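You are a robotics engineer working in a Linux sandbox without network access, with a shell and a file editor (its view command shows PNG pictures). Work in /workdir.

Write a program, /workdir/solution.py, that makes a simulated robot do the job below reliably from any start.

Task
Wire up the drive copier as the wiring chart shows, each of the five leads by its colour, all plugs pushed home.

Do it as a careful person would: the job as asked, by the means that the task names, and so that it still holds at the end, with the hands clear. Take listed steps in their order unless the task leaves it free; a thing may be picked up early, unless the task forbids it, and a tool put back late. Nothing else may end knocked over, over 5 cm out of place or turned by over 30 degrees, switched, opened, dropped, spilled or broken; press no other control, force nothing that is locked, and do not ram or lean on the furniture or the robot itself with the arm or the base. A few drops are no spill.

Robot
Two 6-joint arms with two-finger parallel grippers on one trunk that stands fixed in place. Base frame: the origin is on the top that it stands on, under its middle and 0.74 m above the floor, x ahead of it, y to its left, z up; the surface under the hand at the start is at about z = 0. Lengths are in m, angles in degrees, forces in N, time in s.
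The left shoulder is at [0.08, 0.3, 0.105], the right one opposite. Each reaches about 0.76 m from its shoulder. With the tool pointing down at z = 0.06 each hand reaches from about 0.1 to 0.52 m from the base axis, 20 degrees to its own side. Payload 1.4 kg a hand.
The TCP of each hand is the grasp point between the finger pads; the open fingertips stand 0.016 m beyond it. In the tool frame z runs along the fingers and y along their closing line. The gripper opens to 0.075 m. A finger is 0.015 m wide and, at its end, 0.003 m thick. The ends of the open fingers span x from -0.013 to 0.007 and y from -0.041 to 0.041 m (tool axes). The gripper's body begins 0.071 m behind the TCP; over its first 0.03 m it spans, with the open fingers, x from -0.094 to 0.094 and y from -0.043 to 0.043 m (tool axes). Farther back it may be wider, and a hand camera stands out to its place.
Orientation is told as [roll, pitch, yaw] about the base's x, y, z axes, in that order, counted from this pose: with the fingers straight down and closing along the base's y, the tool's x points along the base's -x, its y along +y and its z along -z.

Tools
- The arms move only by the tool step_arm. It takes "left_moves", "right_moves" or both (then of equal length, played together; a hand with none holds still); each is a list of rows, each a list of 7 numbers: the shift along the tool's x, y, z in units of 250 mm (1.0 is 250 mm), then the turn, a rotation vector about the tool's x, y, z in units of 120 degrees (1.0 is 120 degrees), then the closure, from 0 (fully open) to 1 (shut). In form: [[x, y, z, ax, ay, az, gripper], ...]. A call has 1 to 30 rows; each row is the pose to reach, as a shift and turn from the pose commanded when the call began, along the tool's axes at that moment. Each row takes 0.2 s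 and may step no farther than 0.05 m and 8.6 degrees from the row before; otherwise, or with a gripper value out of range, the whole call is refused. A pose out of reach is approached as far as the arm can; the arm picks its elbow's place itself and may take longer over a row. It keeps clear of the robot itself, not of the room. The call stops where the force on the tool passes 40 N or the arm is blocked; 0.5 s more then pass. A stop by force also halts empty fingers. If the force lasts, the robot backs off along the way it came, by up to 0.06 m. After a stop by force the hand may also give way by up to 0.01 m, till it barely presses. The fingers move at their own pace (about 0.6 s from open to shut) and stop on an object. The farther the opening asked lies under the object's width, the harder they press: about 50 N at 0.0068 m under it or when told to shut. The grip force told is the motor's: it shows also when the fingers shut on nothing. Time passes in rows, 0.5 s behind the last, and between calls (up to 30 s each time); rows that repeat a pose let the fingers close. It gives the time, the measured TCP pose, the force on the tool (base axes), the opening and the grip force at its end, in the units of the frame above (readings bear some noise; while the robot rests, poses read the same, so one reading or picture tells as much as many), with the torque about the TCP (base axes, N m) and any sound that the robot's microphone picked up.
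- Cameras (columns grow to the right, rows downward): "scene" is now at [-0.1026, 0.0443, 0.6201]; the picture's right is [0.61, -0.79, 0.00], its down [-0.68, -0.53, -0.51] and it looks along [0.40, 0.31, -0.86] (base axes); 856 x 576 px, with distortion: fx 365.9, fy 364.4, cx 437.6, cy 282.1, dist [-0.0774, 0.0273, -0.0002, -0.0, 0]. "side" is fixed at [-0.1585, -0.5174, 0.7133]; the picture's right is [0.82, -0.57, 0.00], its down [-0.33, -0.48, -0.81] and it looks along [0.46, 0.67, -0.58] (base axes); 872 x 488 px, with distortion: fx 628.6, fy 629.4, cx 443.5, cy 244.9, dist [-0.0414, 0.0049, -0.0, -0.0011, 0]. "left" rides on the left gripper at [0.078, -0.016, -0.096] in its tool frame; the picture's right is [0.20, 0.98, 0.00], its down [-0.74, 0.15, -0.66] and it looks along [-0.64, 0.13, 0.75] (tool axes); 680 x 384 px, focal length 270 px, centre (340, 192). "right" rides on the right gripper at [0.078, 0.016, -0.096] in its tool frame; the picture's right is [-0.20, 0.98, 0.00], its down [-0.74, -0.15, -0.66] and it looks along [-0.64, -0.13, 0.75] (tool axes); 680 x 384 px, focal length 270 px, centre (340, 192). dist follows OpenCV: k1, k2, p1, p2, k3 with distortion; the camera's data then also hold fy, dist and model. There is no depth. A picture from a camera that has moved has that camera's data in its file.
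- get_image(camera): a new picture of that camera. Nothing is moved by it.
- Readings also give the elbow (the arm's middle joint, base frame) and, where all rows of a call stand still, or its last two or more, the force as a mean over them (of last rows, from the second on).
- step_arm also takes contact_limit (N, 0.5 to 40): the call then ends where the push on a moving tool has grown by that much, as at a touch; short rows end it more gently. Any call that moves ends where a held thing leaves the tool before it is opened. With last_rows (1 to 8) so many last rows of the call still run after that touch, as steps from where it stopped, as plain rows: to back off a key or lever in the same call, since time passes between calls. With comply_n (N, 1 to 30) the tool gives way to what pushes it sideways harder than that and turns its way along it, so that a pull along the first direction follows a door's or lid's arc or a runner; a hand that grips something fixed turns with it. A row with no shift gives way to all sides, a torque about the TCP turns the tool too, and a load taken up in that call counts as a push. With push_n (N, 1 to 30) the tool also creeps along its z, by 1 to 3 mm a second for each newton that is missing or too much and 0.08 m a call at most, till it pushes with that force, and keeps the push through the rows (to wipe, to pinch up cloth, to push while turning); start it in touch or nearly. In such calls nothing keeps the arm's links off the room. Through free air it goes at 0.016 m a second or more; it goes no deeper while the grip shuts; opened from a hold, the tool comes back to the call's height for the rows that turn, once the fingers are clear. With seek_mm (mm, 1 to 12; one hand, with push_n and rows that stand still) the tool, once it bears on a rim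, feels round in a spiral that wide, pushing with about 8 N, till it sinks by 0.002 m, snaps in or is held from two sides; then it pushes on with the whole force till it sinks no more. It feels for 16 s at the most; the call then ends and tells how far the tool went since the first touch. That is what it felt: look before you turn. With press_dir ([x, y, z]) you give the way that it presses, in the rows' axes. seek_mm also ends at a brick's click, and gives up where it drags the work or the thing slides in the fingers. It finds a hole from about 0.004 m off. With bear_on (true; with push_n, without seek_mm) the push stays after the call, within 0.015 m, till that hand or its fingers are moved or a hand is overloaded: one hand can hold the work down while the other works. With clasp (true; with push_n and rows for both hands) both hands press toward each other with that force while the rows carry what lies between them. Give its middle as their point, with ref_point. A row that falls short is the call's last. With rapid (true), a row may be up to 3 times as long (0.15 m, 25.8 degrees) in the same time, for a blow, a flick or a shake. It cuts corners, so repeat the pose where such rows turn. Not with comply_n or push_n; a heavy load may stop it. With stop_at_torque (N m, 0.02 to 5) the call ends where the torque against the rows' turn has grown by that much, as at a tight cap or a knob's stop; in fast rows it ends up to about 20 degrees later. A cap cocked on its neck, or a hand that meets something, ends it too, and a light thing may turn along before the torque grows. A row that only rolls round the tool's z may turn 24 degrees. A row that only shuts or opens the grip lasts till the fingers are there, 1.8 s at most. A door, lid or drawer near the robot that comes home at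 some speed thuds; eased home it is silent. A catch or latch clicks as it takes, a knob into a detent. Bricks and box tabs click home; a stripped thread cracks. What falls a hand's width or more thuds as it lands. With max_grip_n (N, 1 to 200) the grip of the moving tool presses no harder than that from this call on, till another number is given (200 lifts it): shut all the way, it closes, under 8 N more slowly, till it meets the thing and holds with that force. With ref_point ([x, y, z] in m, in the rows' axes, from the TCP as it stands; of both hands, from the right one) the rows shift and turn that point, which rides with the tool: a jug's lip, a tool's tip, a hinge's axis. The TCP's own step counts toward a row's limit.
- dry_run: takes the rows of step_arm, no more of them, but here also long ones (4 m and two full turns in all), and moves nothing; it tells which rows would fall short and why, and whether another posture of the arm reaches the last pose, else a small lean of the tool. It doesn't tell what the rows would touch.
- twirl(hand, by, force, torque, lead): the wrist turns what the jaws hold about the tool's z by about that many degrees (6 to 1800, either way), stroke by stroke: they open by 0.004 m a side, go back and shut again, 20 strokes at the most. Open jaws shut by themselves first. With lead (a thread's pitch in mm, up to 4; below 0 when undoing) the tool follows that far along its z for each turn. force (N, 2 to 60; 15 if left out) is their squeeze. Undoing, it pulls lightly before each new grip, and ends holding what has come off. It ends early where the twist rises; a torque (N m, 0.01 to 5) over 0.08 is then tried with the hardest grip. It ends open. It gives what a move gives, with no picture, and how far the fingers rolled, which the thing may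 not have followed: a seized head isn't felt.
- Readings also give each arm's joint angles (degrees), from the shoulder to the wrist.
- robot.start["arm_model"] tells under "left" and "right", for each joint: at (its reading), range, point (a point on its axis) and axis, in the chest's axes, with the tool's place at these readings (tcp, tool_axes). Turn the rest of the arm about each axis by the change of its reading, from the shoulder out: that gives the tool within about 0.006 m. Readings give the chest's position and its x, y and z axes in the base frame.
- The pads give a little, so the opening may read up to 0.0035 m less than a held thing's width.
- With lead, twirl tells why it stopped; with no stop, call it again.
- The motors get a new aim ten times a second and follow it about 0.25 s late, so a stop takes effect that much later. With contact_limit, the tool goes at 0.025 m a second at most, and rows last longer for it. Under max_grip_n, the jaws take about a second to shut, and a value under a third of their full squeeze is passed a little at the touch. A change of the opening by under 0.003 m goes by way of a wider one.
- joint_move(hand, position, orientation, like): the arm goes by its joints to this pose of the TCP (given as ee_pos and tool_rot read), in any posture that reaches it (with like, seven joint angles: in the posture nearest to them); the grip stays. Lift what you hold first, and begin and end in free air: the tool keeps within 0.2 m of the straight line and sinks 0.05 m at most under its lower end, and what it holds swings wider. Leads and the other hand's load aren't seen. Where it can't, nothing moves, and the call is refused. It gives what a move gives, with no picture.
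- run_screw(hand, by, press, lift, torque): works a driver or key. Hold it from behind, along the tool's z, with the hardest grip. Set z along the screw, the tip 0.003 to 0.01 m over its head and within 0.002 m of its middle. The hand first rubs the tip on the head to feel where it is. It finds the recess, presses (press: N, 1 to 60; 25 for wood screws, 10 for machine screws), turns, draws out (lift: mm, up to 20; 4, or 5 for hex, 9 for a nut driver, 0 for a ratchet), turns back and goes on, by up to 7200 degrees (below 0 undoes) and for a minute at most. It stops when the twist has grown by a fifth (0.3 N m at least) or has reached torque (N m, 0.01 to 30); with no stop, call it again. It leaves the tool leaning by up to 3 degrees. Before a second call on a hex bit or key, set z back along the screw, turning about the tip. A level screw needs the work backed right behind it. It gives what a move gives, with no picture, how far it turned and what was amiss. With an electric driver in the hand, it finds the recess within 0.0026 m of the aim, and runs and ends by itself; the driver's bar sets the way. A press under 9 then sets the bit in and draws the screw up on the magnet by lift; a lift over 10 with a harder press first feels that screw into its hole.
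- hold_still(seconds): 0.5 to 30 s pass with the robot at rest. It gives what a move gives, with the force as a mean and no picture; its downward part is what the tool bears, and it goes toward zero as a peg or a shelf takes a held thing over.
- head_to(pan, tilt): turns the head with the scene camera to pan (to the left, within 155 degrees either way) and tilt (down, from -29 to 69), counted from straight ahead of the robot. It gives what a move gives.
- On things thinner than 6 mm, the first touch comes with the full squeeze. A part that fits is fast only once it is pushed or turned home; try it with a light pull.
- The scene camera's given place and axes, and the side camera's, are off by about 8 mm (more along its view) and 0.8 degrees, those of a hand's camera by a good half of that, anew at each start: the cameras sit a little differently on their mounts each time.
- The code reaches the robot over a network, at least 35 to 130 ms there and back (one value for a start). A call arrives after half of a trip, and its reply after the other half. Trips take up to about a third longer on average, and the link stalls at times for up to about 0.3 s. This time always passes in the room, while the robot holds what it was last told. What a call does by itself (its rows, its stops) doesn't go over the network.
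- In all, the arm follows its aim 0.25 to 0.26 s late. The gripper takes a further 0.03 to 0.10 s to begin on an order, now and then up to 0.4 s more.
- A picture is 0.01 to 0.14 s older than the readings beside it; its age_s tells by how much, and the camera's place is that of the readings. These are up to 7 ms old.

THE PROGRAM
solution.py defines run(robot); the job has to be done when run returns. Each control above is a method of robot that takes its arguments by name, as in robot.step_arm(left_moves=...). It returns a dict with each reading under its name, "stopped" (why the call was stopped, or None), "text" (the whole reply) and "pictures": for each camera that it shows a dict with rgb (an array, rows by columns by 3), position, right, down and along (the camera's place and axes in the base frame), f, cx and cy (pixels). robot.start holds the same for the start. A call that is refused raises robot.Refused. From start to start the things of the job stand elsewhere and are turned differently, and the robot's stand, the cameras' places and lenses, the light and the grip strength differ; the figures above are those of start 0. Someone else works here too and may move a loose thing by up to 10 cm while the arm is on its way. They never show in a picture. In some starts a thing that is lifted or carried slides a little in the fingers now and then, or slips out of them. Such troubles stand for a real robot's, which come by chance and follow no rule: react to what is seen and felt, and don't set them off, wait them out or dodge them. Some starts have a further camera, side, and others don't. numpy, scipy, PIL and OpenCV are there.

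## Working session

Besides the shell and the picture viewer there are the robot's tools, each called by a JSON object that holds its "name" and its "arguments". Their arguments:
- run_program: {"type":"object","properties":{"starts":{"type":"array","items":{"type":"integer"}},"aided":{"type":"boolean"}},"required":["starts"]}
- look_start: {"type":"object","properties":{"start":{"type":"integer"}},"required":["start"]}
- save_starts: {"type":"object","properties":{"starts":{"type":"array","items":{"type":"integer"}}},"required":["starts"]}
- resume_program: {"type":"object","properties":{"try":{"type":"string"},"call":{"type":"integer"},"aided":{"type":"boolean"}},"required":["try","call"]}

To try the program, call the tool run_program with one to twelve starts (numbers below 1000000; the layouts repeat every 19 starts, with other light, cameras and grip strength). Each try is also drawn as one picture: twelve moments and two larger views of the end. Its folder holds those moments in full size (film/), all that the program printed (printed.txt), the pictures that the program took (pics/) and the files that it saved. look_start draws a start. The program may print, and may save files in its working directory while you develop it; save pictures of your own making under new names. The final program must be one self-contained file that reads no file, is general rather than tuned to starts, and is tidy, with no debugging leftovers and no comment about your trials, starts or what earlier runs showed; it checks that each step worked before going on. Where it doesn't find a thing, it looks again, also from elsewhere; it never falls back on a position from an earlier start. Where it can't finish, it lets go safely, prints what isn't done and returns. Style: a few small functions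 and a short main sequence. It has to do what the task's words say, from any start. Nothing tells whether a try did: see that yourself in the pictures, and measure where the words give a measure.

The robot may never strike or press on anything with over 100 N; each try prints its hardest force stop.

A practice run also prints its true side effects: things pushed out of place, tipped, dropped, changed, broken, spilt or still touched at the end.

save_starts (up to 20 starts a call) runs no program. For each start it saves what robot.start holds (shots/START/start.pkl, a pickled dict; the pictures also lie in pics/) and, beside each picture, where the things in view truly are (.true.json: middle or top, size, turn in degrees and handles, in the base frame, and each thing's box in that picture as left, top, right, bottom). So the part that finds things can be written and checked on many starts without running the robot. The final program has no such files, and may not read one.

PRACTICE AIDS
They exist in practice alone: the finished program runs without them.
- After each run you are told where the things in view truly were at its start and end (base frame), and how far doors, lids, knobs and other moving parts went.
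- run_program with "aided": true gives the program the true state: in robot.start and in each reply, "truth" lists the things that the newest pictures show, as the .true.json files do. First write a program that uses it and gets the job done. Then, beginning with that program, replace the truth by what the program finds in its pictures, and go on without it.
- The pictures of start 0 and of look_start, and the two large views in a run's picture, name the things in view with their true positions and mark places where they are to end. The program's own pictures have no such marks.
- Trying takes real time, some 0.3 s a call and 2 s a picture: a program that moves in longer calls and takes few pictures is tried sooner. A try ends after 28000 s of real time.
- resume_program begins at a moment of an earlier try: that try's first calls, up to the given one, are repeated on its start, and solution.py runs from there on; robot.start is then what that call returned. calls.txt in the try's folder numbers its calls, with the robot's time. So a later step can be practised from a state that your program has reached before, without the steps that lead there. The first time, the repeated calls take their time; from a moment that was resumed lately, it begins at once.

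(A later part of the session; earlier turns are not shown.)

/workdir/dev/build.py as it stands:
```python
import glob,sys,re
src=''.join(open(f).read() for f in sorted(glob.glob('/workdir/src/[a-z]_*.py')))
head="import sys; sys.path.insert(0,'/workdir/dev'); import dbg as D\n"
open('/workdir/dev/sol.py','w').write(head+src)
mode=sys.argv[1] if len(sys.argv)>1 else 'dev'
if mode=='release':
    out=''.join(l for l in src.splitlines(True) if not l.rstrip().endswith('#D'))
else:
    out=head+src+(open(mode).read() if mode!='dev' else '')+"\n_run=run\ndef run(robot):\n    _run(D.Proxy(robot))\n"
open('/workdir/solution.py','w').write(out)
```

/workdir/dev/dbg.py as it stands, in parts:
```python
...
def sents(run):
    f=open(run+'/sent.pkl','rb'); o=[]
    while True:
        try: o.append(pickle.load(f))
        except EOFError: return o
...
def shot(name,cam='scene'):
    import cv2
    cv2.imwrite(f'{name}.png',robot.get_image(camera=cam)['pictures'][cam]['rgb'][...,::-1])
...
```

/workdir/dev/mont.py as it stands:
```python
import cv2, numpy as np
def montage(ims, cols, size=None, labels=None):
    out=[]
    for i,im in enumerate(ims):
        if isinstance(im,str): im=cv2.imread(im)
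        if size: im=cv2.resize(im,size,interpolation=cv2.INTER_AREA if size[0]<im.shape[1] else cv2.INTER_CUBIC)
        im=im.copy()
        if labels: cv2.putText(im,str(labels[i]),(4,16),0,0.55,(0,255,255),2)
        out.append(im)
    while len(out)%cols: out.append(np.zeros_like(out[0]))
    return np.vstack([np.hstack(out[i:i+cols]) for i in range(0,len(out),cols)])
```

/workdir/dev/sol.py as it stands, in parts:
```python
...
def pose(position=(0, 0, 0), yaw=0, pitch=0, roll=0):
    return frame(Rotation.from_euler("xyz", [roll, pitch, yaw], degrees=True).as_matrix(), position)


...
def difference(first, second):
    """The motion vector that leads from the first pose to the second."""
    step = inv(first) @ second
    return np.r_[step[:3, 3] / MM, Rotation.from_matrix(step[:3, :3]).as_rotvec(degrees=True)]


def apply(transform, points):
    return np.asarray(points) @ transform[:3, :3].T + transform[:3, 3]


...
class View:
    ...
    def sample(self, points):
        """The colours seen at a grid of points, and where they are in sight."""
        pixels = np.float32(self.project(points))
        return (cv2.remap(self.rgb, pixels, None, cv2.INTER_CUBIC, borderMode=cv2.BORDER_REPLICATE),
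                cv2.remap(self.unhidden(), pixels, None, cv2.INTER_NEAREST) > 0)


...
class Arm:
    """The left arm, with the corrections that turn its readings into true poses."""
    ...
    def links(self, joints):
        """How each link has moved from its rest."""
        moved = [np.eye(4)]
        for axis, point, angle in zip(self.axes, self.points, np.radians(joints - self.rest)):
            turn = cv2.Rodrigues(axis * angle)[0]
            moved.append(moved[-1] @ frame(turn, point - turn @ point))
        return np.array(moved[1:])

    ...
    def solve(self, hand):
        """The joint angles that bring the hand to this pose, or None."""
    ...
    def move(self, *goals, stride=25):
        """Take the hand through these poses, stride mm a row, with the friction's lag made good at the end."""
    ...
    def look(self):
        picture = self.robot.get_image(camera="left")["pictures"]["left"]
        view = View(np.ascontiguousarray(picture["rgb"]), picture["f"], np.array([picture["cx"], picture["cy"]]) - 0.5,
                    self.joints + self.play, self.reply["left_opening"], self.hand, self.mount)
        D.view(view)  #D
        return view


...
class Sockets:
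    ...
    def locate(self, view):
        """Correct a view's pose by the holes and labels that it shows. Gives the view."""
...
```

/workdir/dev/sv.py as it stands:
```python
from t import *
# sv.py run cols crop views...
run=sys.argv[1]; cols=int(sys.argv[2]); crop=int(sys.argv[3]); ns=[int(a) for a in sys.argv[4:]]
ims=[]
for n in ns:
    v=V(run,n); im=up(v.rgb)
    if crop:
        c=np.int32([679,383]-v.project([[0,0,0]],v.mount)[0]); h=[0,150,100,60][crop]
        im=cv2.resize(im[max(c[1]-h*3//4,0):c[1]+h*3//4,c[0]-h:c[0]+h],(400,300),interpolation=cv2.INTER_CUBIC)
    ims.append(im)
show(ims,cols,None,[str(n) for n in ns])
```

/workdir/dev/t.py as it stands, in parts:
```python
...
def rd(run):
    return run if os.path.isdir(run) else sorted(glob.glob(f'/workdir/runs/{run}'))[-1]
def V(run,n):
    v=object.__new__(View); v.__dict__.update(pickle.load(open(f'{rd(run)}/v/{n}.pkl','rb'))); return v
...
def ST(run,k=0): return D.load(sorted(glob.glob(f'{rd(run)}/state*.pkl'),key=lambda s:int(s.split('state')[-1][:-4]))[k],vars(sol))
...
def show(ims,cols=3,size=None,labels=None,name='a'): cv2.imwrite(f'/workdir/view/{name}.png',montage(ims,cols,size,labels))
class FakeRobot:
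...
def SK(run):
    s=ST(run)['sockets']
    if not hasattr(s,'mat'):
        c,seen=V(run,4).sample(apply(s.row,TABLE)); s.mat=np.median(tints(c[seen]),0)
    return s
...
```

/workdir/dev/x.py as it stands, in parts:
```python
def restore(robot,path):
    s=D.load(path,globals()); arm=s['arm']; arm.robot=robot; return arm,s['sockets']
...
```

{"name": "resume_program", "arguments": {"try": "013_start2", "call": 45, "aided": true}}

```text
start 2: the program crashed; ended at 154 s after 92 calls; force stops 0; side effects: cp green lead b is still touched; picture: runs/014_start2/film.png
truly, at the start (base frame, m): yellow network lead middle [0.344, 0.349, 0.003]; yellow network plug middle [0.359, 0.546, 0.007], turned 4.0 degrees; yellow network plug middle [0.313, 0.155, 0.007], turned 177.0 degrees; red power lead middle [0.333, 0.428, 0.004]; red power plug middle [0.306, 0.623, 0.006], turned 5.0 degrees; red power plug middle [0.346, 0.232, 0.006], turned -180.0 degrees; green data lead middle [0.251, 0.337, 0.003]; green data plug middle [0.246, 0.533, 0.005], turned 2.0 degrees; green data plug middle [0.258, 0.14, 0.005], turned -178.0 degrees; black power lead middle [0.2, 0.434, 0.003]; black power plug middle [0.172, 0.63, 0.006], turned 8.0 degrees; black power plug middle [0.228, 0.239, 0.006], turned -172.0 degrees; blue data lead middle [0.177, 0.343, 0.003]; blue data plug middle [0.17, 0.54, 0.005], turned 2.0 degrees; blue data plug middle [0.182, 0.146, 0.005], turned -178.0 degrees; knurled board screw middle [0.336, -0.272, 0.02], turned -90.0 degrees
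truly, at the end (base frame, m): yellow network lead middle [0.344, 0.349, 0.003]; yellow network plug middle [0.359, 0.546, 0.007], turned 4.0 degrees; yellow network plug middle [0.313, 0.154, 0.007], turned 177.0 degrees; red power lead middle [0.333, 0.428, 0.004]; red power plug middle [0.306, 0.623, 0.006], turned 5.0 degrees; red power plug middle [0.345, 0.232, 0.006], turned 179.0 degrees; green data lead middle [0.256, 0.354, 0.008]; green data plug middle [0.247, 0.533, 0.005], turned -16.0 degrees; green data plug middle [0.385, 0.252, 0.026], turned -90.0 degrees; black power lead middle [0.2, 0.434, 0.003]; black power plug middle [0.172, 0.63, 0.006], turned 8.0 degrees; black power plug middle [0.228, 0.239, 0.006], turned -172.0 degrees; blue data lead middle [0.177, 0.343, 0.003]; blue data plug middle [0.17, 0.54, 0.005], turned 2.0 degrees; blue data plug middle [0.182, 0.146, 0.005], turned -178.0 degrees; knurled board screw middle [0.336, -0.272, 0.02], turned -90.0 degrees
Traceback (most recent call last):
  File "solution.py", line 675, in run
    _run(D.Proxy(robot))
    ~~~~^^^^^^^^^^^^^^^^
  File "solution.py", line 668, in run
    go(arm.solve(g@inv(tip))+per*F)
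    ~~^^^^^^^^^^^^^^^^^^^^^^^^^^^^^
  File "solution.py", line 647, in go
    st=difference(arm.command,fk(arm,c)); n=max(n,int(norm(st[3:])/6)+1); arm.send([arm.command@motion(st*s/n) for s in range(1,n+1)])
                                                                          ~~~~~~~~^^^^^^^^^^^^^^^^^^^^^^^^^^^^^^^^^^^^^^^^^^^^^^^^^^^^
  File "solution.py", line 228, in send
    raise Trouble(self.reply["stopped"])
<run_path>.Trouble: stopped in row 3 (left hand): the arm was blocked; the commanded pose is now the measured one
```

```bash
cd /workdir && R=$(ls -d runs/* | tail -1); echo $R; grep -v locate $R/log.txt | cut -d']' -f2- | sed 's/PECK [a-z]*//; s/  */ /g' | cut -c1-200
```

```text
runs/014_start2
 held [ 0.41 -0.06 -0.48 0.23 0.44 0.49] 0.8048 (247,533,5|-9,90,h10) (358,251,20|-91,90,h11)
 STATE 1
 [-1.1 0.76 1.19] [2.96 1.96 3.97] 
 [-1.82 -0.89 1.27] [3.02 0.16 4.56] 
 [-0.63 -0.74 -1.29] [4.92 0.81 1.23] IN
 [-0.25 2.67 -0.95] [2.7 3.51 0.56] 
 [ 0.09 1.24 -4.37] [ 2.66 2.66 -2.92] 
 [-0.58 1.79 0.6 ] [2.99 3.05 3.18] 
 [ 0.08 -0.43 2.34] [2.92 0.4 4.37] 
 [-0.4 -0.92 -1.08] [5.05 0.55 1.4 ] IN
 [-1.31 -1.33 -0.5 ] [4.61 0.37 1.33] IN
 [-1.5 -1.09 -1.07] [5.13 0.43 0.98] IN
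 [-1.35 1.63 -0.83] [2.86 3.13 1.45] 
 [-0.12 0.6 3.42] [3.08 1.68 6.09] 
 [-1.59 3.2 1.93] [2.75 4.79 4.85] 
 [-1.48 -0.53 -1.7 ] [4.99 1.07 1.33] IN
 [-1.46 -1.2 2.69] [ 2.96 -0.1 5.63] 
 [-0.75 0.29 -1.71] [5.06 1.2 1.18] IN
 [0.63 0.93 1.39] [3.26 2.13 2.77] 
 [-1.11 1.13 1.96] [3.13 1.93 4.85] 
 [-0.59 -2.24 0.11] [ 3.09 -2.22 2.8 ] 
 [-2.03 -0.64 -2.73] [5. 0.65 0.84] IN
 [-1.57 -0.06 -0.5 ] [4.95 0.79 2.02] IN
 held [ 0.99 -0.03 -0.5 -0.61 -0.28 0.21] 0.7339 (247,533,5|-15,90,h10) (378,252,26|-91,90,h10)
 PUSH 8 [ 6.22 1.07 1.98 -0.04 -0.58 0.1 ] [-4.8, 0.5, -2.3]
 held [ 0.87 -0.01 -0.61 -0.84 0.49 0.29] 0.7131 (247,533,5|-16,90,h10) (379,252,26|-90,90,h10)
 seen [ 4.3 -0.14 0.02 -1.43 -0.41 -0.28]
 PUSH 10 [ 7.77 1.05 1.98 -0. -0.78 0.06] [-8.4, 0.1, -0.3]
 held [ 0.84 -0.03 -0.63 -1.25 0.51 0.29] 0.7095 (247,533,5|-16,90,h10) (380,252,26|-90,90,h10)
 seen [ 5.45 -0.11 0. -1.83 -0.59 -0.26]
 PUSH 11 [ 8.79 1.53 2.19 0.1 -0.84 0.13] [-11.6, -0.1, -1.4]
 held [ 0.92 0.01 -0.66 -0.94 0.49 0.35] 0.7009 (247,533,5|-16,90,h10) (381,252,26|-90,90,h10)
 seen [ 6.21 -0.07 -0.03 -1.47 -0.67 -0.15]
 !! ['heard: snap', 'stops so far: 1', 'stopped in row 3 (left hand): the arm was blocked; the commanded pose is now the measured one']
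```

```bash
cd /workdir && tail -8 runs/013_start2/replies.txt | cut -c1-130; tail -5 runs/014_start2/replies.txt | cut -c1-130; cd dev; python3 - <<'E'
from t import *
for r in ('013*','014*'):
    for s in D.sents(rd(r))[-8:]:
        d=difference(s['tool'],s['command']); print(s['call'],norm(d[:3]).round(1),norm(d[3:]).round(1),s['F'],s['M'])
E
python3 sv.py '014*' 3 2 0 1 4
```

```text
91 122.6 step_arm {'left_moves': 3} [0.3697, 0.2508, 0.0466] [5.3, -38.6, -4.6] [-3.9, 1.0, -0.6] 0.0153 58.9 [13.8, -10.6, 0.0, 1
92 123.8 step_arm {'left_moves': 3} [0.3713, 0.2525, 0.0466] [5.5, -38.9, -4.4] [-4.7, 0.2, -1.1] 0.0153 59.2 [13.6, -10.5, 0.0, 1
93 124.9 step_arm {'left_moves': 3} [0.3721, 0.2529, 0.047] [5.6, -39.0, -4.4] [-6.4, 0.8, -2.6] 0.0153 58.8 [13.5, -10.4, 0.0, 13
94 126.1 step_arm {'left_moves': 3} [0.3742, 0.2533, 0.0474] [5.8, -39.3, -4.4] [-8.6, 0.8, 0.2] 0.0153 58.9 [13.5, -10.2, 0.0, 13
95 127.3 step_arm {'left_moves': 3} [0.3755, 0.2538, 0.0477] [5.9, -39.3, -4.4] [-12.7, 0.8, -2.8] 0.0153 59.6 [13.3, -9.9, 0.0, 1
96 128.5 step_arm {'left_moves': 3} [0.3797, 0.254, 0.048] [5.9, -39.9, -4.4] [-15.1, 1.2, -0.4] 0.0153 59.3 [13.2, -9.4, 0.0, 137
97 129.6 step_arm {'left_moves': 3} [0.3804, 0.2543, 0.0483] [6.2, -39.4, -4.5] [-20.6, 0.3, 3.0] 0.0153 59.0 [13.1, -8.9, 0.0, 13
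98 131.3 step_arm {'left_moves': 3} [0.3762, 0.2521, 0.046] [5.5, -38.2, -4.3] [1.8, -1.1, -3.9] 0.0153 58.9 [13.3, -8.8, 0.0, 136
84 148.3 step_arm {'left_moves': 3} [0.3712, 0.2537, 0.0478] [4.2, -38.9, -3.9] [-1.8, -1.5, -4.0] 0.0156 59.3 [12.6, -10.9, 0.0, 
86 149.7 step_arm {'left_moves': 3} [0.3724, 0.2523, 0.048] [4.3, -39.1, -4.1] [-4.8, 0.5, -2.3] 0.0156 59.0 [12.9, -10.7, 0.0, 13
88 151.1 step_arm {'left_moves': 3} [0.3743, 0.2539, 0.0481] [4.4, -39.3, -3.9] [-8.4, 0.1, -0.3] 0.0156 59.3 [12.6, -10.5, 0.0, 1
90 152.5 step_arm {'left_moves': 3} [0.3749, 0.2541, 0.0481] [4.5, -39.3, -3.9] [-11.6, -0.1, -1.4] 0.0156 58.6 [12.5, -10.3, 0.0,
92 154.3 step_arm {'left_moves': 3} [0.3758, 0.2521, 0.0465] [4.1, -39.0, -3.7] [1.0, -1.0, -1.7] 0.0156 59.3 [12.7, -9.7, 0.0, 13
91 30.5 6.3 [-3.9, 1.0, -0.6] [-0.02, 0.11, -0.01]
92 45.6 9.2 [-4.7, 0.2, -1.1] [-0.03, 0.1, -0.01]
93 61.5 12.4 [-6.4, 0.8, -2.6] [0.02, 0.24, 0.01]
94 75.6 15.4 [-8.6, 0.8, 0.2] [-0.02, 0.18, -0.06]
95 91.6 18.6 [-12.7, 0.8, -2.8] [0.02, 0.11, 0.01]
96 105.0 21.3 [-15.1, 1.2, -0.4] [0.01, 0.16, 0.02]
97 123.1 25.1 [-20.6, 0.3, 3.0] [-0.03, 0.16, -0.03]
98 0.0 0.0 [1.8, -1.1, -3.9] [0.01, 0.13, 0.03]
81 14.4 3.4 [-0.5, -0.2, 2.8] [-0.05, -0.03, 0.05]
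82 1.5 0.9 [0.7, 0.5, 1.5] [-0.02, 0.07, 0.03]
83 7.7 0.7 [-2.4, 0.4, -1.4] [-0.02, -0.01, 0.05]
84 48.0 9.7 [-1.8, -1.5, -4.0] [0.04, 0.22, 0.05]
86 59.7 12.4 [-4.8, 0.5, -2.3] [-0.01, 0.27, -0.06]
88 74.7 15.4 [-8.4, 0.1, -0.3] [-0.03, 0.22, -0.02]
90 83.2 17.1 [-11.6, -0.1, -1.4] [-0.02, 0.14, -0.01]
92 0.0 0.0 [1.0, -1.0, -1.7] [0.02, 0.01, -0.02]
```

View /workdir/view/a.png

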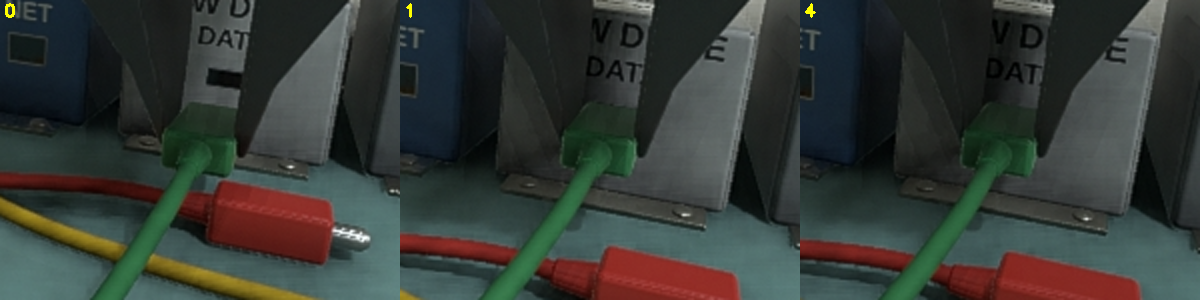

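```bash
cd /workdir/dev; cat > e9.py <<'E'
from t import *
arm=Arm(FakeRobot(0)); print(arm.rest,'\n',np.c_[arm.points*1e3,arm.axes],arm.rest_tool[:3,3])
def wrist(arm,q,e):
    L=arm.base@arm.links(q+arm.offsets)
    c=arm.points[4]+arm.axes[4]*((arm.points[5]-arm.points[4])@arm.axes[4]); d=arm.axes[4]*np.sign((c-arm.points[3])@arm.axes[4])
    return apply(L[3],c+d*e),L[3][:3,:3]@d
for st,q in ((1,[-56.7,20.0,81.4,77.5,92.9,2.3]),(3,[-53.1,25.1,73.9,69.4,92.1,18.6]),(18,[-68.4,10.9,94.3,68.6,91.9,16.8])):
    s=ST(f'012_start{st}'); a=s['arm']; c,d=wrist(a,np.array(q),0); print(st,apply(inv(s['sockets'].row),c)*1e3,d)
for name,G in (('s0',pose([-.02,0,.022])),('s0 back',pose([-.06,0,.05])),('s1',pose([-.02,-.038,.022])),('grasp',pose([-.1,.03,.003],90)),('grasp',pose([-.2,.03,.04],90,10))):
    c,d=wrist(a,a.solve(s['sockets'].row@G),0); print(name,apply(inv(s['sockets'].row),c)*1e3,d)
ims=[]
for st in (2,18):
    sk=SK(f'012_start{st}')
    for n in (17,16):
        v=sk.locate(V(f'012_start{st}',n)); g=np.dstack(np.broadcast_arrays(np.arange(-.3,.05,.001),np.arange(.15,-.05,-.001)[:,None],0)); im=v.sample(apply(sk.row,g))[0][...,::-1].copy()
        for y in range(0,200,10): cv2.line(im,(170,y),(180 if y%50 else 200,y),(255,255,255))
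        ims.append(im)
show(ims,4)
E
python3 e9.py
```

```text
[ 0.5  25.33 75.35 80.43 89.6   0.74] 
 [[ 59.9  299.9   64.     0.     0.    -1.  ]
 [ 79.9  299.7  104.9    0.01   1.     0.  ]
 [192.8  298.7  343.6    0.01   1.     0.  ]
 [444.7  296.5  357.1    0.01   1.     0.  ]
 [482.8  296.2  282.3    1.    -0.01  -0.02]
 [442.6  296.3  247.8    0.02   0.01   1.  ]] [0.4  0.3  0.12]
1 [-138.11  -10.56  288.37] [ 0.55  0.84 -0.01]
3 [-77.16  -8.39 285.57] [-0.6  -0.8  -0.09]
18 [-208.56  -13.25  282.03] [0.37 0.93 0.06]
s0 [-83.21   0.42 198.97] [0.56 0.73 0.39]
s0 back [-123.21    0.42  226.97] [0.51 0.78 0.36]
s1 [-83.21 -37.58 198.97] [0.6  0.68 0.42]
grasp [-100.42  -33.18  179.99] [0.55 0.68 0.48]
grasp [-200.42   -1.49  225.27] [0.35 0.85 0.4 ]
locate 7 [ 0.72 -0.09  0.64 -0.15 -0.23 -0.06] 0.0805
locate 5 [ 0.4   0.4   0.38 -0.09 -0.23  0.09] 0.0684
locate 8 [ 0.89 -0.12  0.7  -0.29 -0.24  0.01] 0.1704
locate 6 [ 0.46  0.15  0.56 -0.21 -0.23  0.01] 0.0693
```

View /workdir/view/a.png

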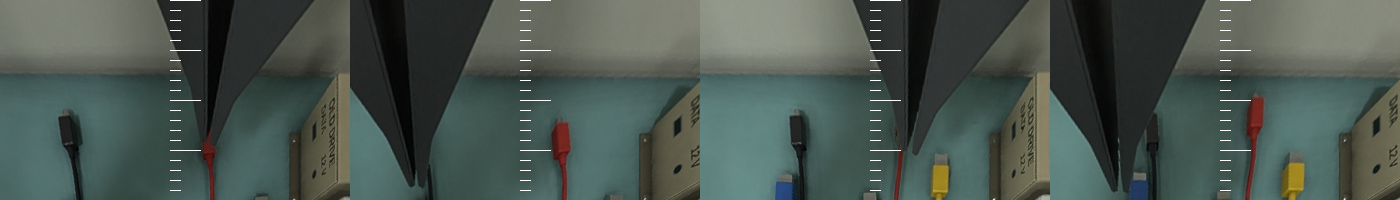

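```bash
cd /workdir && cat dev/x_common.py > dev/x.py; cat >> dev/x.py <<'E'
def wrist(arm,q):
    L=arm.base@arm.links(q+arm.offsets)
    c=arm.points[4]+arm.axes[4]*((arm.points[5]-arm.points[4])@arm.axes[4])
    return apply(L[3],c),L[3][:3,:3]@arm.axes[4]
def run(robot):
    arm,sockets=restore(robot,'/workdir/runs/012_start2/state29.pkl')
    for x,z,yaw,pitch,y0 in ((-.025,.022,0,0,-.02),(-.05,.04,0,0,-.02),(-.06,.09,0,35,-.025),(-.25,.06,90,15,-.01)):
        arm.move(sockets.row@pose([x,-.06,.1],yaw,pitch),sockets.row@pose([x,y0-.01,z],yaw,pitch))
        for y in np.arange(y0,.04,.003):
            arm.move(sockets.row@pose([x,y,z],yaw,pitch)); c,d=wrist(arm,arm.joints+arm.play)
            if 'leant' in arm.reply['text']: break
        v=sockets.locate(arm.look())
        D.log(x,y,apply(inv(sockets.row),c)*1e3,d,arm.reply['left_contact_force'],difference(sockets.row,v.hand)); D.shot(f's{x}')
        arm.move(sockets.row@pose([x,-.05,z],yaw,pitch),sockets.row@pose([x,-.06,.1],yaw,pitch))
E
python3 dev/build.py dev/x.py
```

```text
(no output)
```

{"name": "resume_program", "arguments": {"try": "012_start2", "call": 29}}

```text
start 2: the program ran to its end; ended at 73 s after 48 calls; force stops 0; side effects: none; picture: runs/015_start2/film.png
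truly, at the start (base frame, m): yellow network lead middle [0.344, 0.349, 0.003]; yellow network plug middle [0.359, 0.546, 0.007], turned 4.0 degrees; yellow network plug middle [0.313, 0.155, 0.007], turned 177.0 degrees; red power lead middle [0.333, 0.428, 0.004]; red power plug middle [0.306, 0.623, 0.006], turned 5.0 degrees; red power plug middle [0.346, 0.232, 0.006], turned -180.0 degrees; green data lead middle [0.251, 0.337, 0.003]; green data plug middle [0.246, 0.533, 0.005], turned 2.0 degrees; green data plug middle [0.258, 0.14, 0.005], turned -178.0 degrees; black power lead middle [0.2, 0.434, 0.003]; black power plug middle [0.172, 0.63, 0.006], turned 8.0 degrees; black power plug middle [0.228, 0.239, 0.006], turned -172.0 degrees; blue data lead middle [0.177, 0.343, 0.003]; blue data plug middle [0.17, 0.54, 0.005], turned 2.0 degrees; blue data plug middle [0.182, 0.146, 0.005], turned -178.0 degrees; knurled board screw middle [0.336, -0.272, 0.02], turned -90.0 degrees
truly, at the end (base frame, m): yellow network lead middle [0.344, 0.349, 0.003]; yellow network plug middle [0.359, 0.546, 0.007], turned 4.0 degrees; yellow network plug middle [0.313, 0.155, 0.007], turned 177.0 degrees; red power lead middle [0.333, 0.428, 0.004]; red power plug middle [0.306, 0.623, 0.006], turned 5.0 degrees; red power plug middle [0.346, 0.232, 0.006], turned -180.0 degrees; green data lead middle [0.251, 0.337, 0.003]; green data plug middle [0.246, 0.533, 0.005], turned 2.0 degrees; green data plug middle [0.258, 0.14, 0.005], turned -178.0 degrees; black power lead middle [0.2, 0.434, 0.003]; black power plug middle [0.172, 0.63, 0.006], turned 8.0 degrees; black power plug middle [0.228, 0.239, 0.006], turned -172.0 degrees; blue data lead middle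 [0.177, 0.343, 0.003]; blue data plug middle [0.17, 0.54, 0.005], turned 2.0 degrees; blue data plug middle [0.182, 0.146, 0.005], turned -178.0 degrees; knurled board screw middle [0.336, -0.272, 0.02], turned -90.0 degrees
```

```bash
cd /workdir && R=$(ls -d runs/* | tail -1); echo $R; grep -v locate $R/log.txt | cut -c1-200
```

```text
runs/015_start2
[39s c9 v-1] !! ['the left forearm leant on something, up to 7 N']
[39s c10 v0] -0.025 0.001 [-90.57  -3.65 200.71] [0.57 0.72 0.39] [-2.4, -4.1, -0.6] [-28.4   -6.4   23.07  -0.42   0.4   -0.07]
[42s c12 v0] !! ['the left forearm leant on something, up to 7 N']
[48s c20 v0] !! ['the left forearm leant on something, up to 7 N']
[48s c21 v1] -0.05 -0.002 [-115.49   -5.92  217.62] [0.54 0.76 0.37] [-0.9, -4.1, 0.7] [-52.46  -8.35  40.48  -0.37   0.11  -0.13]
[50s c23 v1] !! ['the left forearm leant on something, up to 7 N']
[61s c34 v1] !! ['the left forearm leant on something, up to 13 N']
[61s c35 v2] -0.06 0.002 [-11.19  -1.88 273.77] [ 0.72  0.69 -0.01] [-6.1, -7.2, -2.5] [-62.14  -5.12  93.02  -0.33  35.47  -0.5 ]
[62s c37 v2] !! ['the left forearm leant on something, up to 12 N']
[71s c45 v2] !! ['the left forearm leant on something, up to 9 N']
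[71s c46 v3] -0.25 0.008 [-250.39  -13.7   246.56] [0.25 0.91 0.32] [-1.4, -5.2, -1.3] [-250.83   -1.18   58.79  -12.29   12.79   89.08]
[73s c48 v3] !! ['the left forearm leant on something, up to 9 N']
```

```bash
cd /workdir && ls -la . src dev && cat src/a_base.py src/b_arm.py
```

```text
.:
total 72
drwxr-xr-x  9 agent agent  4096 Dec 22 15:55 .
drwxr-xr-x 22 root  root   4096 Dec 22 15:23 ..
drwxr-xr-x  3 agent agent  4096 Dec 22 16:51 dev
drwxr-xr-x  2 agent agent  4096 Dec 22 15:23 pics
drwxr-xr-x 26 agent agent  4096 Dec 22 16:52 runs
drwxr-xr-x 21 agent agent  4096 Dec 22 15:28 shots
-rw-r--r--  1 agent agent 33075 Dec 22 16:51 solution.py
drwxr-xr-x  2 agent agent  4096 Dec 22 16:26 src
drwxr-xr-x  3 agent agent  4096 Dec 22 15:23 start0
drwxr-xr-x  2 agent agent  4096 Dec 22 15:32 view

dev:
total 54432
drwxr-xr-x 3 agent agent     4096 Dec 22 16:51 .
drwxr-xr-x 9 agent agent     4096 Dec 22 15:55 ..
-rw-r--r-- 1 agent agent    73816 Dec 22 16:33 R.pkl
drwxr-xr-x 2 agent agent     4096 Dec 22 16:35 __pycache__
-rw-r--r-- 1 agent agent     1345 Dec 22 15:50 arm0.py
-rw-r--r-- 1 agent agent      538 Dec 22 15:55 build.py
-rw-r--r-- 1 agent agent 18488057 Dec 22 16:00 cal10.pkl
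-rw-r--r-- 1 agent agent 18488129 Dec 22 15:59 cal5.pkl
-rw-r--r-- 1 agent agent 18488126 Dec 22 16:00 cal6.pkl
-rw-r--r-- 1 agent agent     3130 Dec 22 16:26 dbg.py
-rw-r--r-- 1 agent agent      846 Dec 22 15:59 e1.py
-rw-r--r-- 1 agent agent      507 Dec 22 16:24 e2.py
-rw-r--r-- 1 agent agent      760 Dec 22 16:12 e3.py
-rw-r--r-- 1 agent agent     1309 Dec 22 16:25 e4.py
-rw-r--r-- 1 agent agent     1236 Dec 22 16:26 e5.py
-rw-r--r-- 1 agent agent     1831 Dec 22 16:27 e6.py
-rw-r--r-- 1 agent agent      808 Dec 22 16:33 e7.py
-rw-r--r-- 1 agent agent      761 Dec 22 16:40 e8.py
-rw-r--r-- 1 agent agent     1250 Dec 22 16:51 e9.py
-rw-r--r-- 1 agent agent     1379 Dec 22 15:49 fing.pkl
-rw-r--r-- 1 agent agent     3864 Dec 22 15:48 fing.py
-rw-r--r-- 1 agent agent     1501 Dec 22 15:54 fing2.pkl
-rw-r--r-- 1 agent agent     3575 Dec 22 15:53 fing2.py
-rw-r--r-- 1 agent agent     2276 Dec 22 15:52 fitarm.py
-rw-r--r-- 1 agent agent     1008 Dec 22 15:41 geo.py
-rw-r--r-- 1 agent agent    30561 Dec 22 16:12 layouts.pkl
-rw-r--r-- 1 agent agent      539 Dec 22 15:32 mont.py
-rw-r--r-- 1 agent agent     1518 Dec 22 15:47 pts.py
-rw-r--r-- 1 agent agent     2078 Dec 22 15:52 rig.py
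-rw-r--r-- 1 agent agent     4017 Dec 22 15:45 sfm.py
-rw-r--r-- 1 agent agent      261 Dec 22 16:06 sj.py
-rw-r--r-- 1 agent agent    30020 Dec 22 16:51 sol.py
-rw-r--r-- 1 agent agent      464 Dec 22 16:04 sv.py
-rw-r--r-- 1 agent agent     2251 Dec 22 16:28 t.py
-rw-r--r-- 1 agent agent     3004 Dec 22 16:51 x.py
-rw-r--r-- 1 agent agent     2068 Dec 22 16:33 x_common.py
-rw-r--r-- 1 agent agent     1167 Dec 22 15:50 z.py

src:
total 48
drwxr-xr-x 2 agent agent  4096 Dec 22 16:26 .
drwxr-xr-x 9 agent agent  4096 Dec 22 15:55 ..
-rw-r--r-- 1 agent agent  4791 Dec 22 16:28 a_base.py
-rw-r--r-- 1 agent agent  6937 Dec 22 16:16 b_arm.py
-rw-r--r-- 1 agent agent 11251 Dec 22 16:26 c_calib.py
-rw-r--r-- 1 agent agent  6482 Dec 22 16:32 d_plugs.py
-rw-r--r-- 1 agent agent   496 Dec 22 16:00 z_main.py
"""Wire up the drive copier with the left arm, guided by its hand camera."""
from dataclasses import dataclass
from itertools import combinations, product

import cv2
import numpy as np
from numpy.linalg import inv, norm
from scipy import ndimage, sparse
from scipy.optimize import least_squares
from scipy.spatial.transform import Rotation

MM = 0.001

# The sockets from left to right: the lead that the chart gives each, and its distance from the first.
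CHART = ["blue", "black", "black", "red", "red", "blue", "green", "yellow", "green", "yellow"]
SOCKET_SPACING = np.array([0, 38, 94, 130, 184, 222, 260, 298, 367, 448]) * MM
SOCKET_HEIGHT = 25 * MM

# Length, width and height of a plug's body and of its metal nose.
DATA = np.array([[27.5, 17, 10], [9, 12, 4.5]]) * MM
POWER = np.array([[27.5, 12, 12], [9, 5.5, 5.5]]) * MM
NETWORK = np.array([[26.5, 15, 13], [12, 11.7, 8]]) * MM
SHAPE = {"blue": DATA, "green": DATA, "black": POWER, "red": POWER, "yellow": NETWORK}


class Trouble(Exception):
    """A step did not work."""


# ---------------------------------------------------------------- geometry

def frame(rotation, position=(0, 0, 0)):
    matrix = np.eye(4)
    matrix[:3, :3], matrix[:3, 3] = rotation, position
    return matrix


def pose(position=(0, 0, 0), yaw=0, pitch=0, roll=0):
    return frame(Rotation.from_euler("xyz", [roll, pitch, yaw], degrees=True).as_matrix(), position)


def motion(vector):
    """The transform for a shift (mm) and a rotation vector (degrees)."""
    return frame(cv2.Rodrigues(np.radians(vector[3:6]))[0], np.asarray(vector[:3]) * MM)


def difference(first, second):
    """The motion vector that leads from the first pose to the second."""
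    step = inv(first) @ second
    return np.r_[step[:3, 3] / MM, Rotation.from_matrix(step[:3, :3]).as_rotvec(degrees=True)]


def apply(transform, points):
    return np.asarray(points) @ transform[:3, :3].T + transform[:3, 3]


def heading(transform):
    return np.degrees(np.arctan2(transform[1, 0], transform[0, 0]))


def tame(residuals):
    """Let large residuals count for little in a least-squares fit."""
    return np.sign(residuals) * np.sqrt(np.log1p(residuals ** 2))


# The hand's frame lies at the fingertips' lowest edge, with x along a held plug and z up. The tool
# leans back in it, so that the fingers' sloping fronts stay clear of the boxes.
LEAN = 35
TOOL_DOWN = frame(np.diag([-1, 1, -1]))
TOOL_TO_HAND = pose([6.8 * MM, 0, 15.8 * MM]) @ inv(pose(pitch=-LEAN) @ TOOL_DOWN)
FULL_OPENING = 0.0752
FINGER_EDGES = np.array([[[6.8, 2.7, 15.7], [6.8, 7.5, -11]], [[6.8, 7.5, -11], [7.2, 18.5, -38]],
                         [[-45, 1.9, -30], [-5.9, -0.6, 14]], [[6.8, 1.5, 15.7], [6.8, 2.1, 15.7]]]) * MM


@dataclass
class View:
    """A picture of the hand camera, and where the arm was."""
    rgb: np.ndarray
    focal: float
    centre: np.ndarray
    joints: np.ndarray
    opening: float
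    hand: np.ndarray
    mount: np.ndarray

    @property
    def camera(self):
        return self.hand @ self.mount

    def project(self, points, camera=None):
        local = apply(inv(self.camera if camera is None else camera), points)
        return local[..., :2] / np.maximum(local[..., 2:], MM) * self.focal + self.centre

    def rays(self, pixels):
        """Unit directions, in the camera's axes."""
        rays = np.c_[(pixels - self.centre) / self.focal, np.ones(len(pixels))]
        return rays / norm(rays, axis=1, keepdims=True)

    def on_level(self, pixels, height):
        camera = self.camera
        rays = self.rays(pixels) @ camera[:3, :3].T
        return camera[:3, 3] + rays * (height - camera[2, 3]) / np.minimum(rays[:, 2:], -0.01)

    def unhidden(self, margin=5):
        """The mask of the pixels that the gripper does not cover."""
        mask = np.ones(self.rgb.shape[:2], np.uint8)
        camera = TOOL_TO_HAND @ self.mount
        root = np.array([[20, 0, -68], [20, 27, -68], [-85, 2, -68]]) * MM
        tip = np.r_[FINGER_EDGES[0], FINGER_EDGES[2], [[7.5 * MM, 0, 15.7 * MM]]]
        for side, part in product((-1, 1), (tip, np.r_[FINGER_EDGES[1], tip[2:], root])):
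            outline = self.project((part + [0, self.opening / 2, 0]) * [1, side, 1], camera)
            cv2.fillConvexPoly(mask, cv2.convexHull(np.int32(outline.round())), 0)
        mask[int(self.project([[0.02, 0, -0.066]], camera)[0, 1]):] = 0
        return cv2.erode(mask, np.ones((margin, margin), np.uint8))

    def sample(self, points):
        """The colours seen at a grid of points, and where they are in sight."""
        pixels = np.float32(self.project(points))
        return (cv2.remap(self.rgb, pixels, None, cv2.INTER_CUBIC, borderMode=cv2.BORDER_REPLICATE),
                cv2.remap(self.unhidden(), pixels, None, cv2.INTER_NEAREST) > 0)


# ---------------------------------------------------------------- the arm

FRICTION_LAG = np.array([0.33, 0.38, 0.38, 0.45, 0.4, 0.42])  # how far each joint trails its command
BASE_PLAY = 0.14


class Arm:
    """The left arm, with the corrections that turn its readings into true poses."""

    def __init__(self, robot):
        self.robot = robot
        model, chest = robot.start["arm_model"]["left"], np.array(robot.start["chest position"])
        self.rest, points, axes, self.limits = (np.delete(model[key], 2, 0) for key in ("at", "point", "axis", "range"))
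        self.points, self.axes = points + chest, axes / norm(axes, axis=1, keepdims=True)
        self.rest_tool = frame(Rotation.from_matrix(np.transpose(model["tool_axes"])).as_matrix(), model["tcp"] + chest)
        self.offsets, self.base, self.to_hand = np.zeros(6), np.eye(4), TOOL_TO_HAND
        self.play, self.joints = np.zeros(6), self.rest
        self.read(robot.start)
        self.command, self.opening = self.tool, FULL_OPENING
        picture = robot.start["pictures"]["left"]
        axes = Rotation.from_matrix(np.c_[picture["right"], picture["down"], picture["along"]]).as_matrix()
        self.mount = inv(self.tool @ TOOL_TO_HAND) @ frame(axes, picture["position"])

    def read(self, reply):
        self.reply = reply
        self.tool = pose(reply["left_ee_pos"], *reply["left_tool_rot"][::-1]) @ TOOL_DOWN
        rounded = np.delete(reply["left_joint angles"], 2)
        joints = self.invert(self.tool, rounded)
        joints = rounded if joints is None else (joints + rounded) / 2
        self.play[0] = np.clip(self.play[0] + self.joints[0] - joints[0], -BASE_PLAY, BASE_PLAY)
        self.joints = joints

    def links(self, joints):
        """How each link has moved from its rest."""
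        moved = [np.eye(4)]
        for axis, point, angle in zip(self.axes, self.points, np.radians(joints - self.rest)):
            turn = cv2.Rodrigues(axis * angle)[0]
            moved.append(moved[-1] @ frame(turn, point - turn @ point))
        return np.array(moved[1:])

    def invert(self, tool, joints):
        """The joint angles at which the tool reads as this pose, or None."""
        for _ in range(40):
            links = self.links(joints)
            now = links[-1] @ self.rest_tool
            error = np.r_[tool[:3, 3] - now[:3, 3], cv2.Rodrigues(tool[:3, :3] @ now[:3, :3].T)[0].ravel()]
            if abs(error).max() < 2e-5:
                return joints
            axes = np.einsum("nij,nj->ni", links[:, :3, :3], self.axes)
            points = np.einsum("nij,nj->ni", links[:, :3, :3], self.points) + links[:, :3, 3]
            step = np.degrees(np.linalg.lstsq(np.c_[np.cross(axes, now[:3, 3] - points), axes].T, error, rcond=None)[0])
            joints = joints + step / max(1, abs(step).max() / 15)
        return None

    def hand_at(self, joints):
        return self.base @ self.tool_at(joints + self.offsets) @ self.to_hand

    @property
    def hand(self):
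        return self.hand_at(self.joints + self.play)

    def solve(self, hand):
        """The joint angles that bring the hand to this pose, or None."""
        tool = inv(self.base) @ hand @ inv(self.to_hand)
        x, y, _ = tool[:3, 3] - self.points[0]
        bearing = np.degrees(np.arctan2(y, x))
        twist = (heading(hand) - bearing + 180) % 360 - 180
        joints = self.invert(tool, np.array([-bearing, 10, 105, 55, 90, twist]))
        if joints is None:
            return None
        joints = joints - self.offsets
        return joints if np.all((joints > self.limits[:, 0] + 1.5) & (joints < self.limits[:, 1] - 1.5)) else None

    def tool_at(self, joints):
        return self.links(joints)[-1] @ self.rest_tool

    def rows(self, commands):
        closure = float(np.clip(1 - self.opening / FULL_OPENING, 0, 1))
        return [[*(difference(self.command, tool) / np.repeat([250, 120], 3)).tolist(), closure] for tool in commands]

    def reaches(self, *goals):
        route = [self.solve(goal) for goal in goals]
        if any(joints is None for joints in route):
            return False
        return "fall short" not in self.robot.dry_run(left_moves=self.rows(map(self.tool_at, route)))["text"]

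    def restart(self, goal):
        """Go to a pose in free air by an absolute command, so that the commanded pose is known exactly."""
        joints = self.solve(goal)
        tool = self.tool_at(joints)
        turn = Rotation.from_matrix((tool @ TOOL_DOWN)[:3, :3]).as_euler("xyz", degrees=True)
        self.read(self.robot.joint_move(hand="left", position=tool[:3, 3].tolist(), orientation=turn.tolist(),
                                        like=np.insert(joints, 2, 0).tolist()))
        self.command = tool

    def send(self, commands, **options):
        """Command the tool through these poses."""
        for first in range(0, len(commands), 30):
            batch = commands[first:first + 30]
            self.read(self.robot.step_arm(left_moves=self.rows(batch), **options))
            self.command = self.tool if self.reply["stopped"] else batch[-1]
            D.sent(self)  #D
            if self.reply["stopped"]:
                raise Trouble(self.reply["stopped"])

    def move(self, *goals, stride=25):
        """Take the hand through these poses, stride mm a row, with the friction's lag made good at the end."""
        route = [self.joints] + [self.solve(goal) for goal in goals]
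        if any(joints is None for joints in route):
            raise Trouble("out of reach")
        way = route[-1] - route[-2] - self.play
        route[-1] = route[-1] + (FRICTION_LAG + np.eye(6)[0] * BASE_PLAY) * np.clip(way / 0.12, -1, 1)
        commands = [self.command]
        for joints in route[1:]:
            start = commands[-1]
            step = difference(start, self.tool_at(joints))
            count = int(max(norm(step[:3]) / stride, norm(step[3:]) / 8)) + 1
            commands += [start @ motion(step * row / count) for row in range(1, count + 1)]
        self.send(commands[1:])

    def settle(self, goal, tolerance, tries=5):
        """Move the hand until it reads within the tolerance (mm, along its axes) of the goal."""
        for _ in range(tries):
            error = abs(difference(goal, self.hand))
            if np.all(error[:3] < tolerance) and error[3:].max() < 1.5:
                break
            self.move(goal, stride=8)

    def grip(self, opening, force=200):
        self.opening = opening
        self.send([self.command] * 2, max_grip_n=force)
        return self.reply["left_opening"]

    def look(self):
        picture = self.robot.get_image(camera="left")["pictures"]["left"]
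        view = View(np.ascontiguousarray(picture["rgb"]), picture["f"], np.array([picture["cx"], picture["cy"]]) - 0.5,
                    self.joints + self.play, self.reply["left_opening"], self.hand, self.mount)
        D.view(view)  #D
        return view
```

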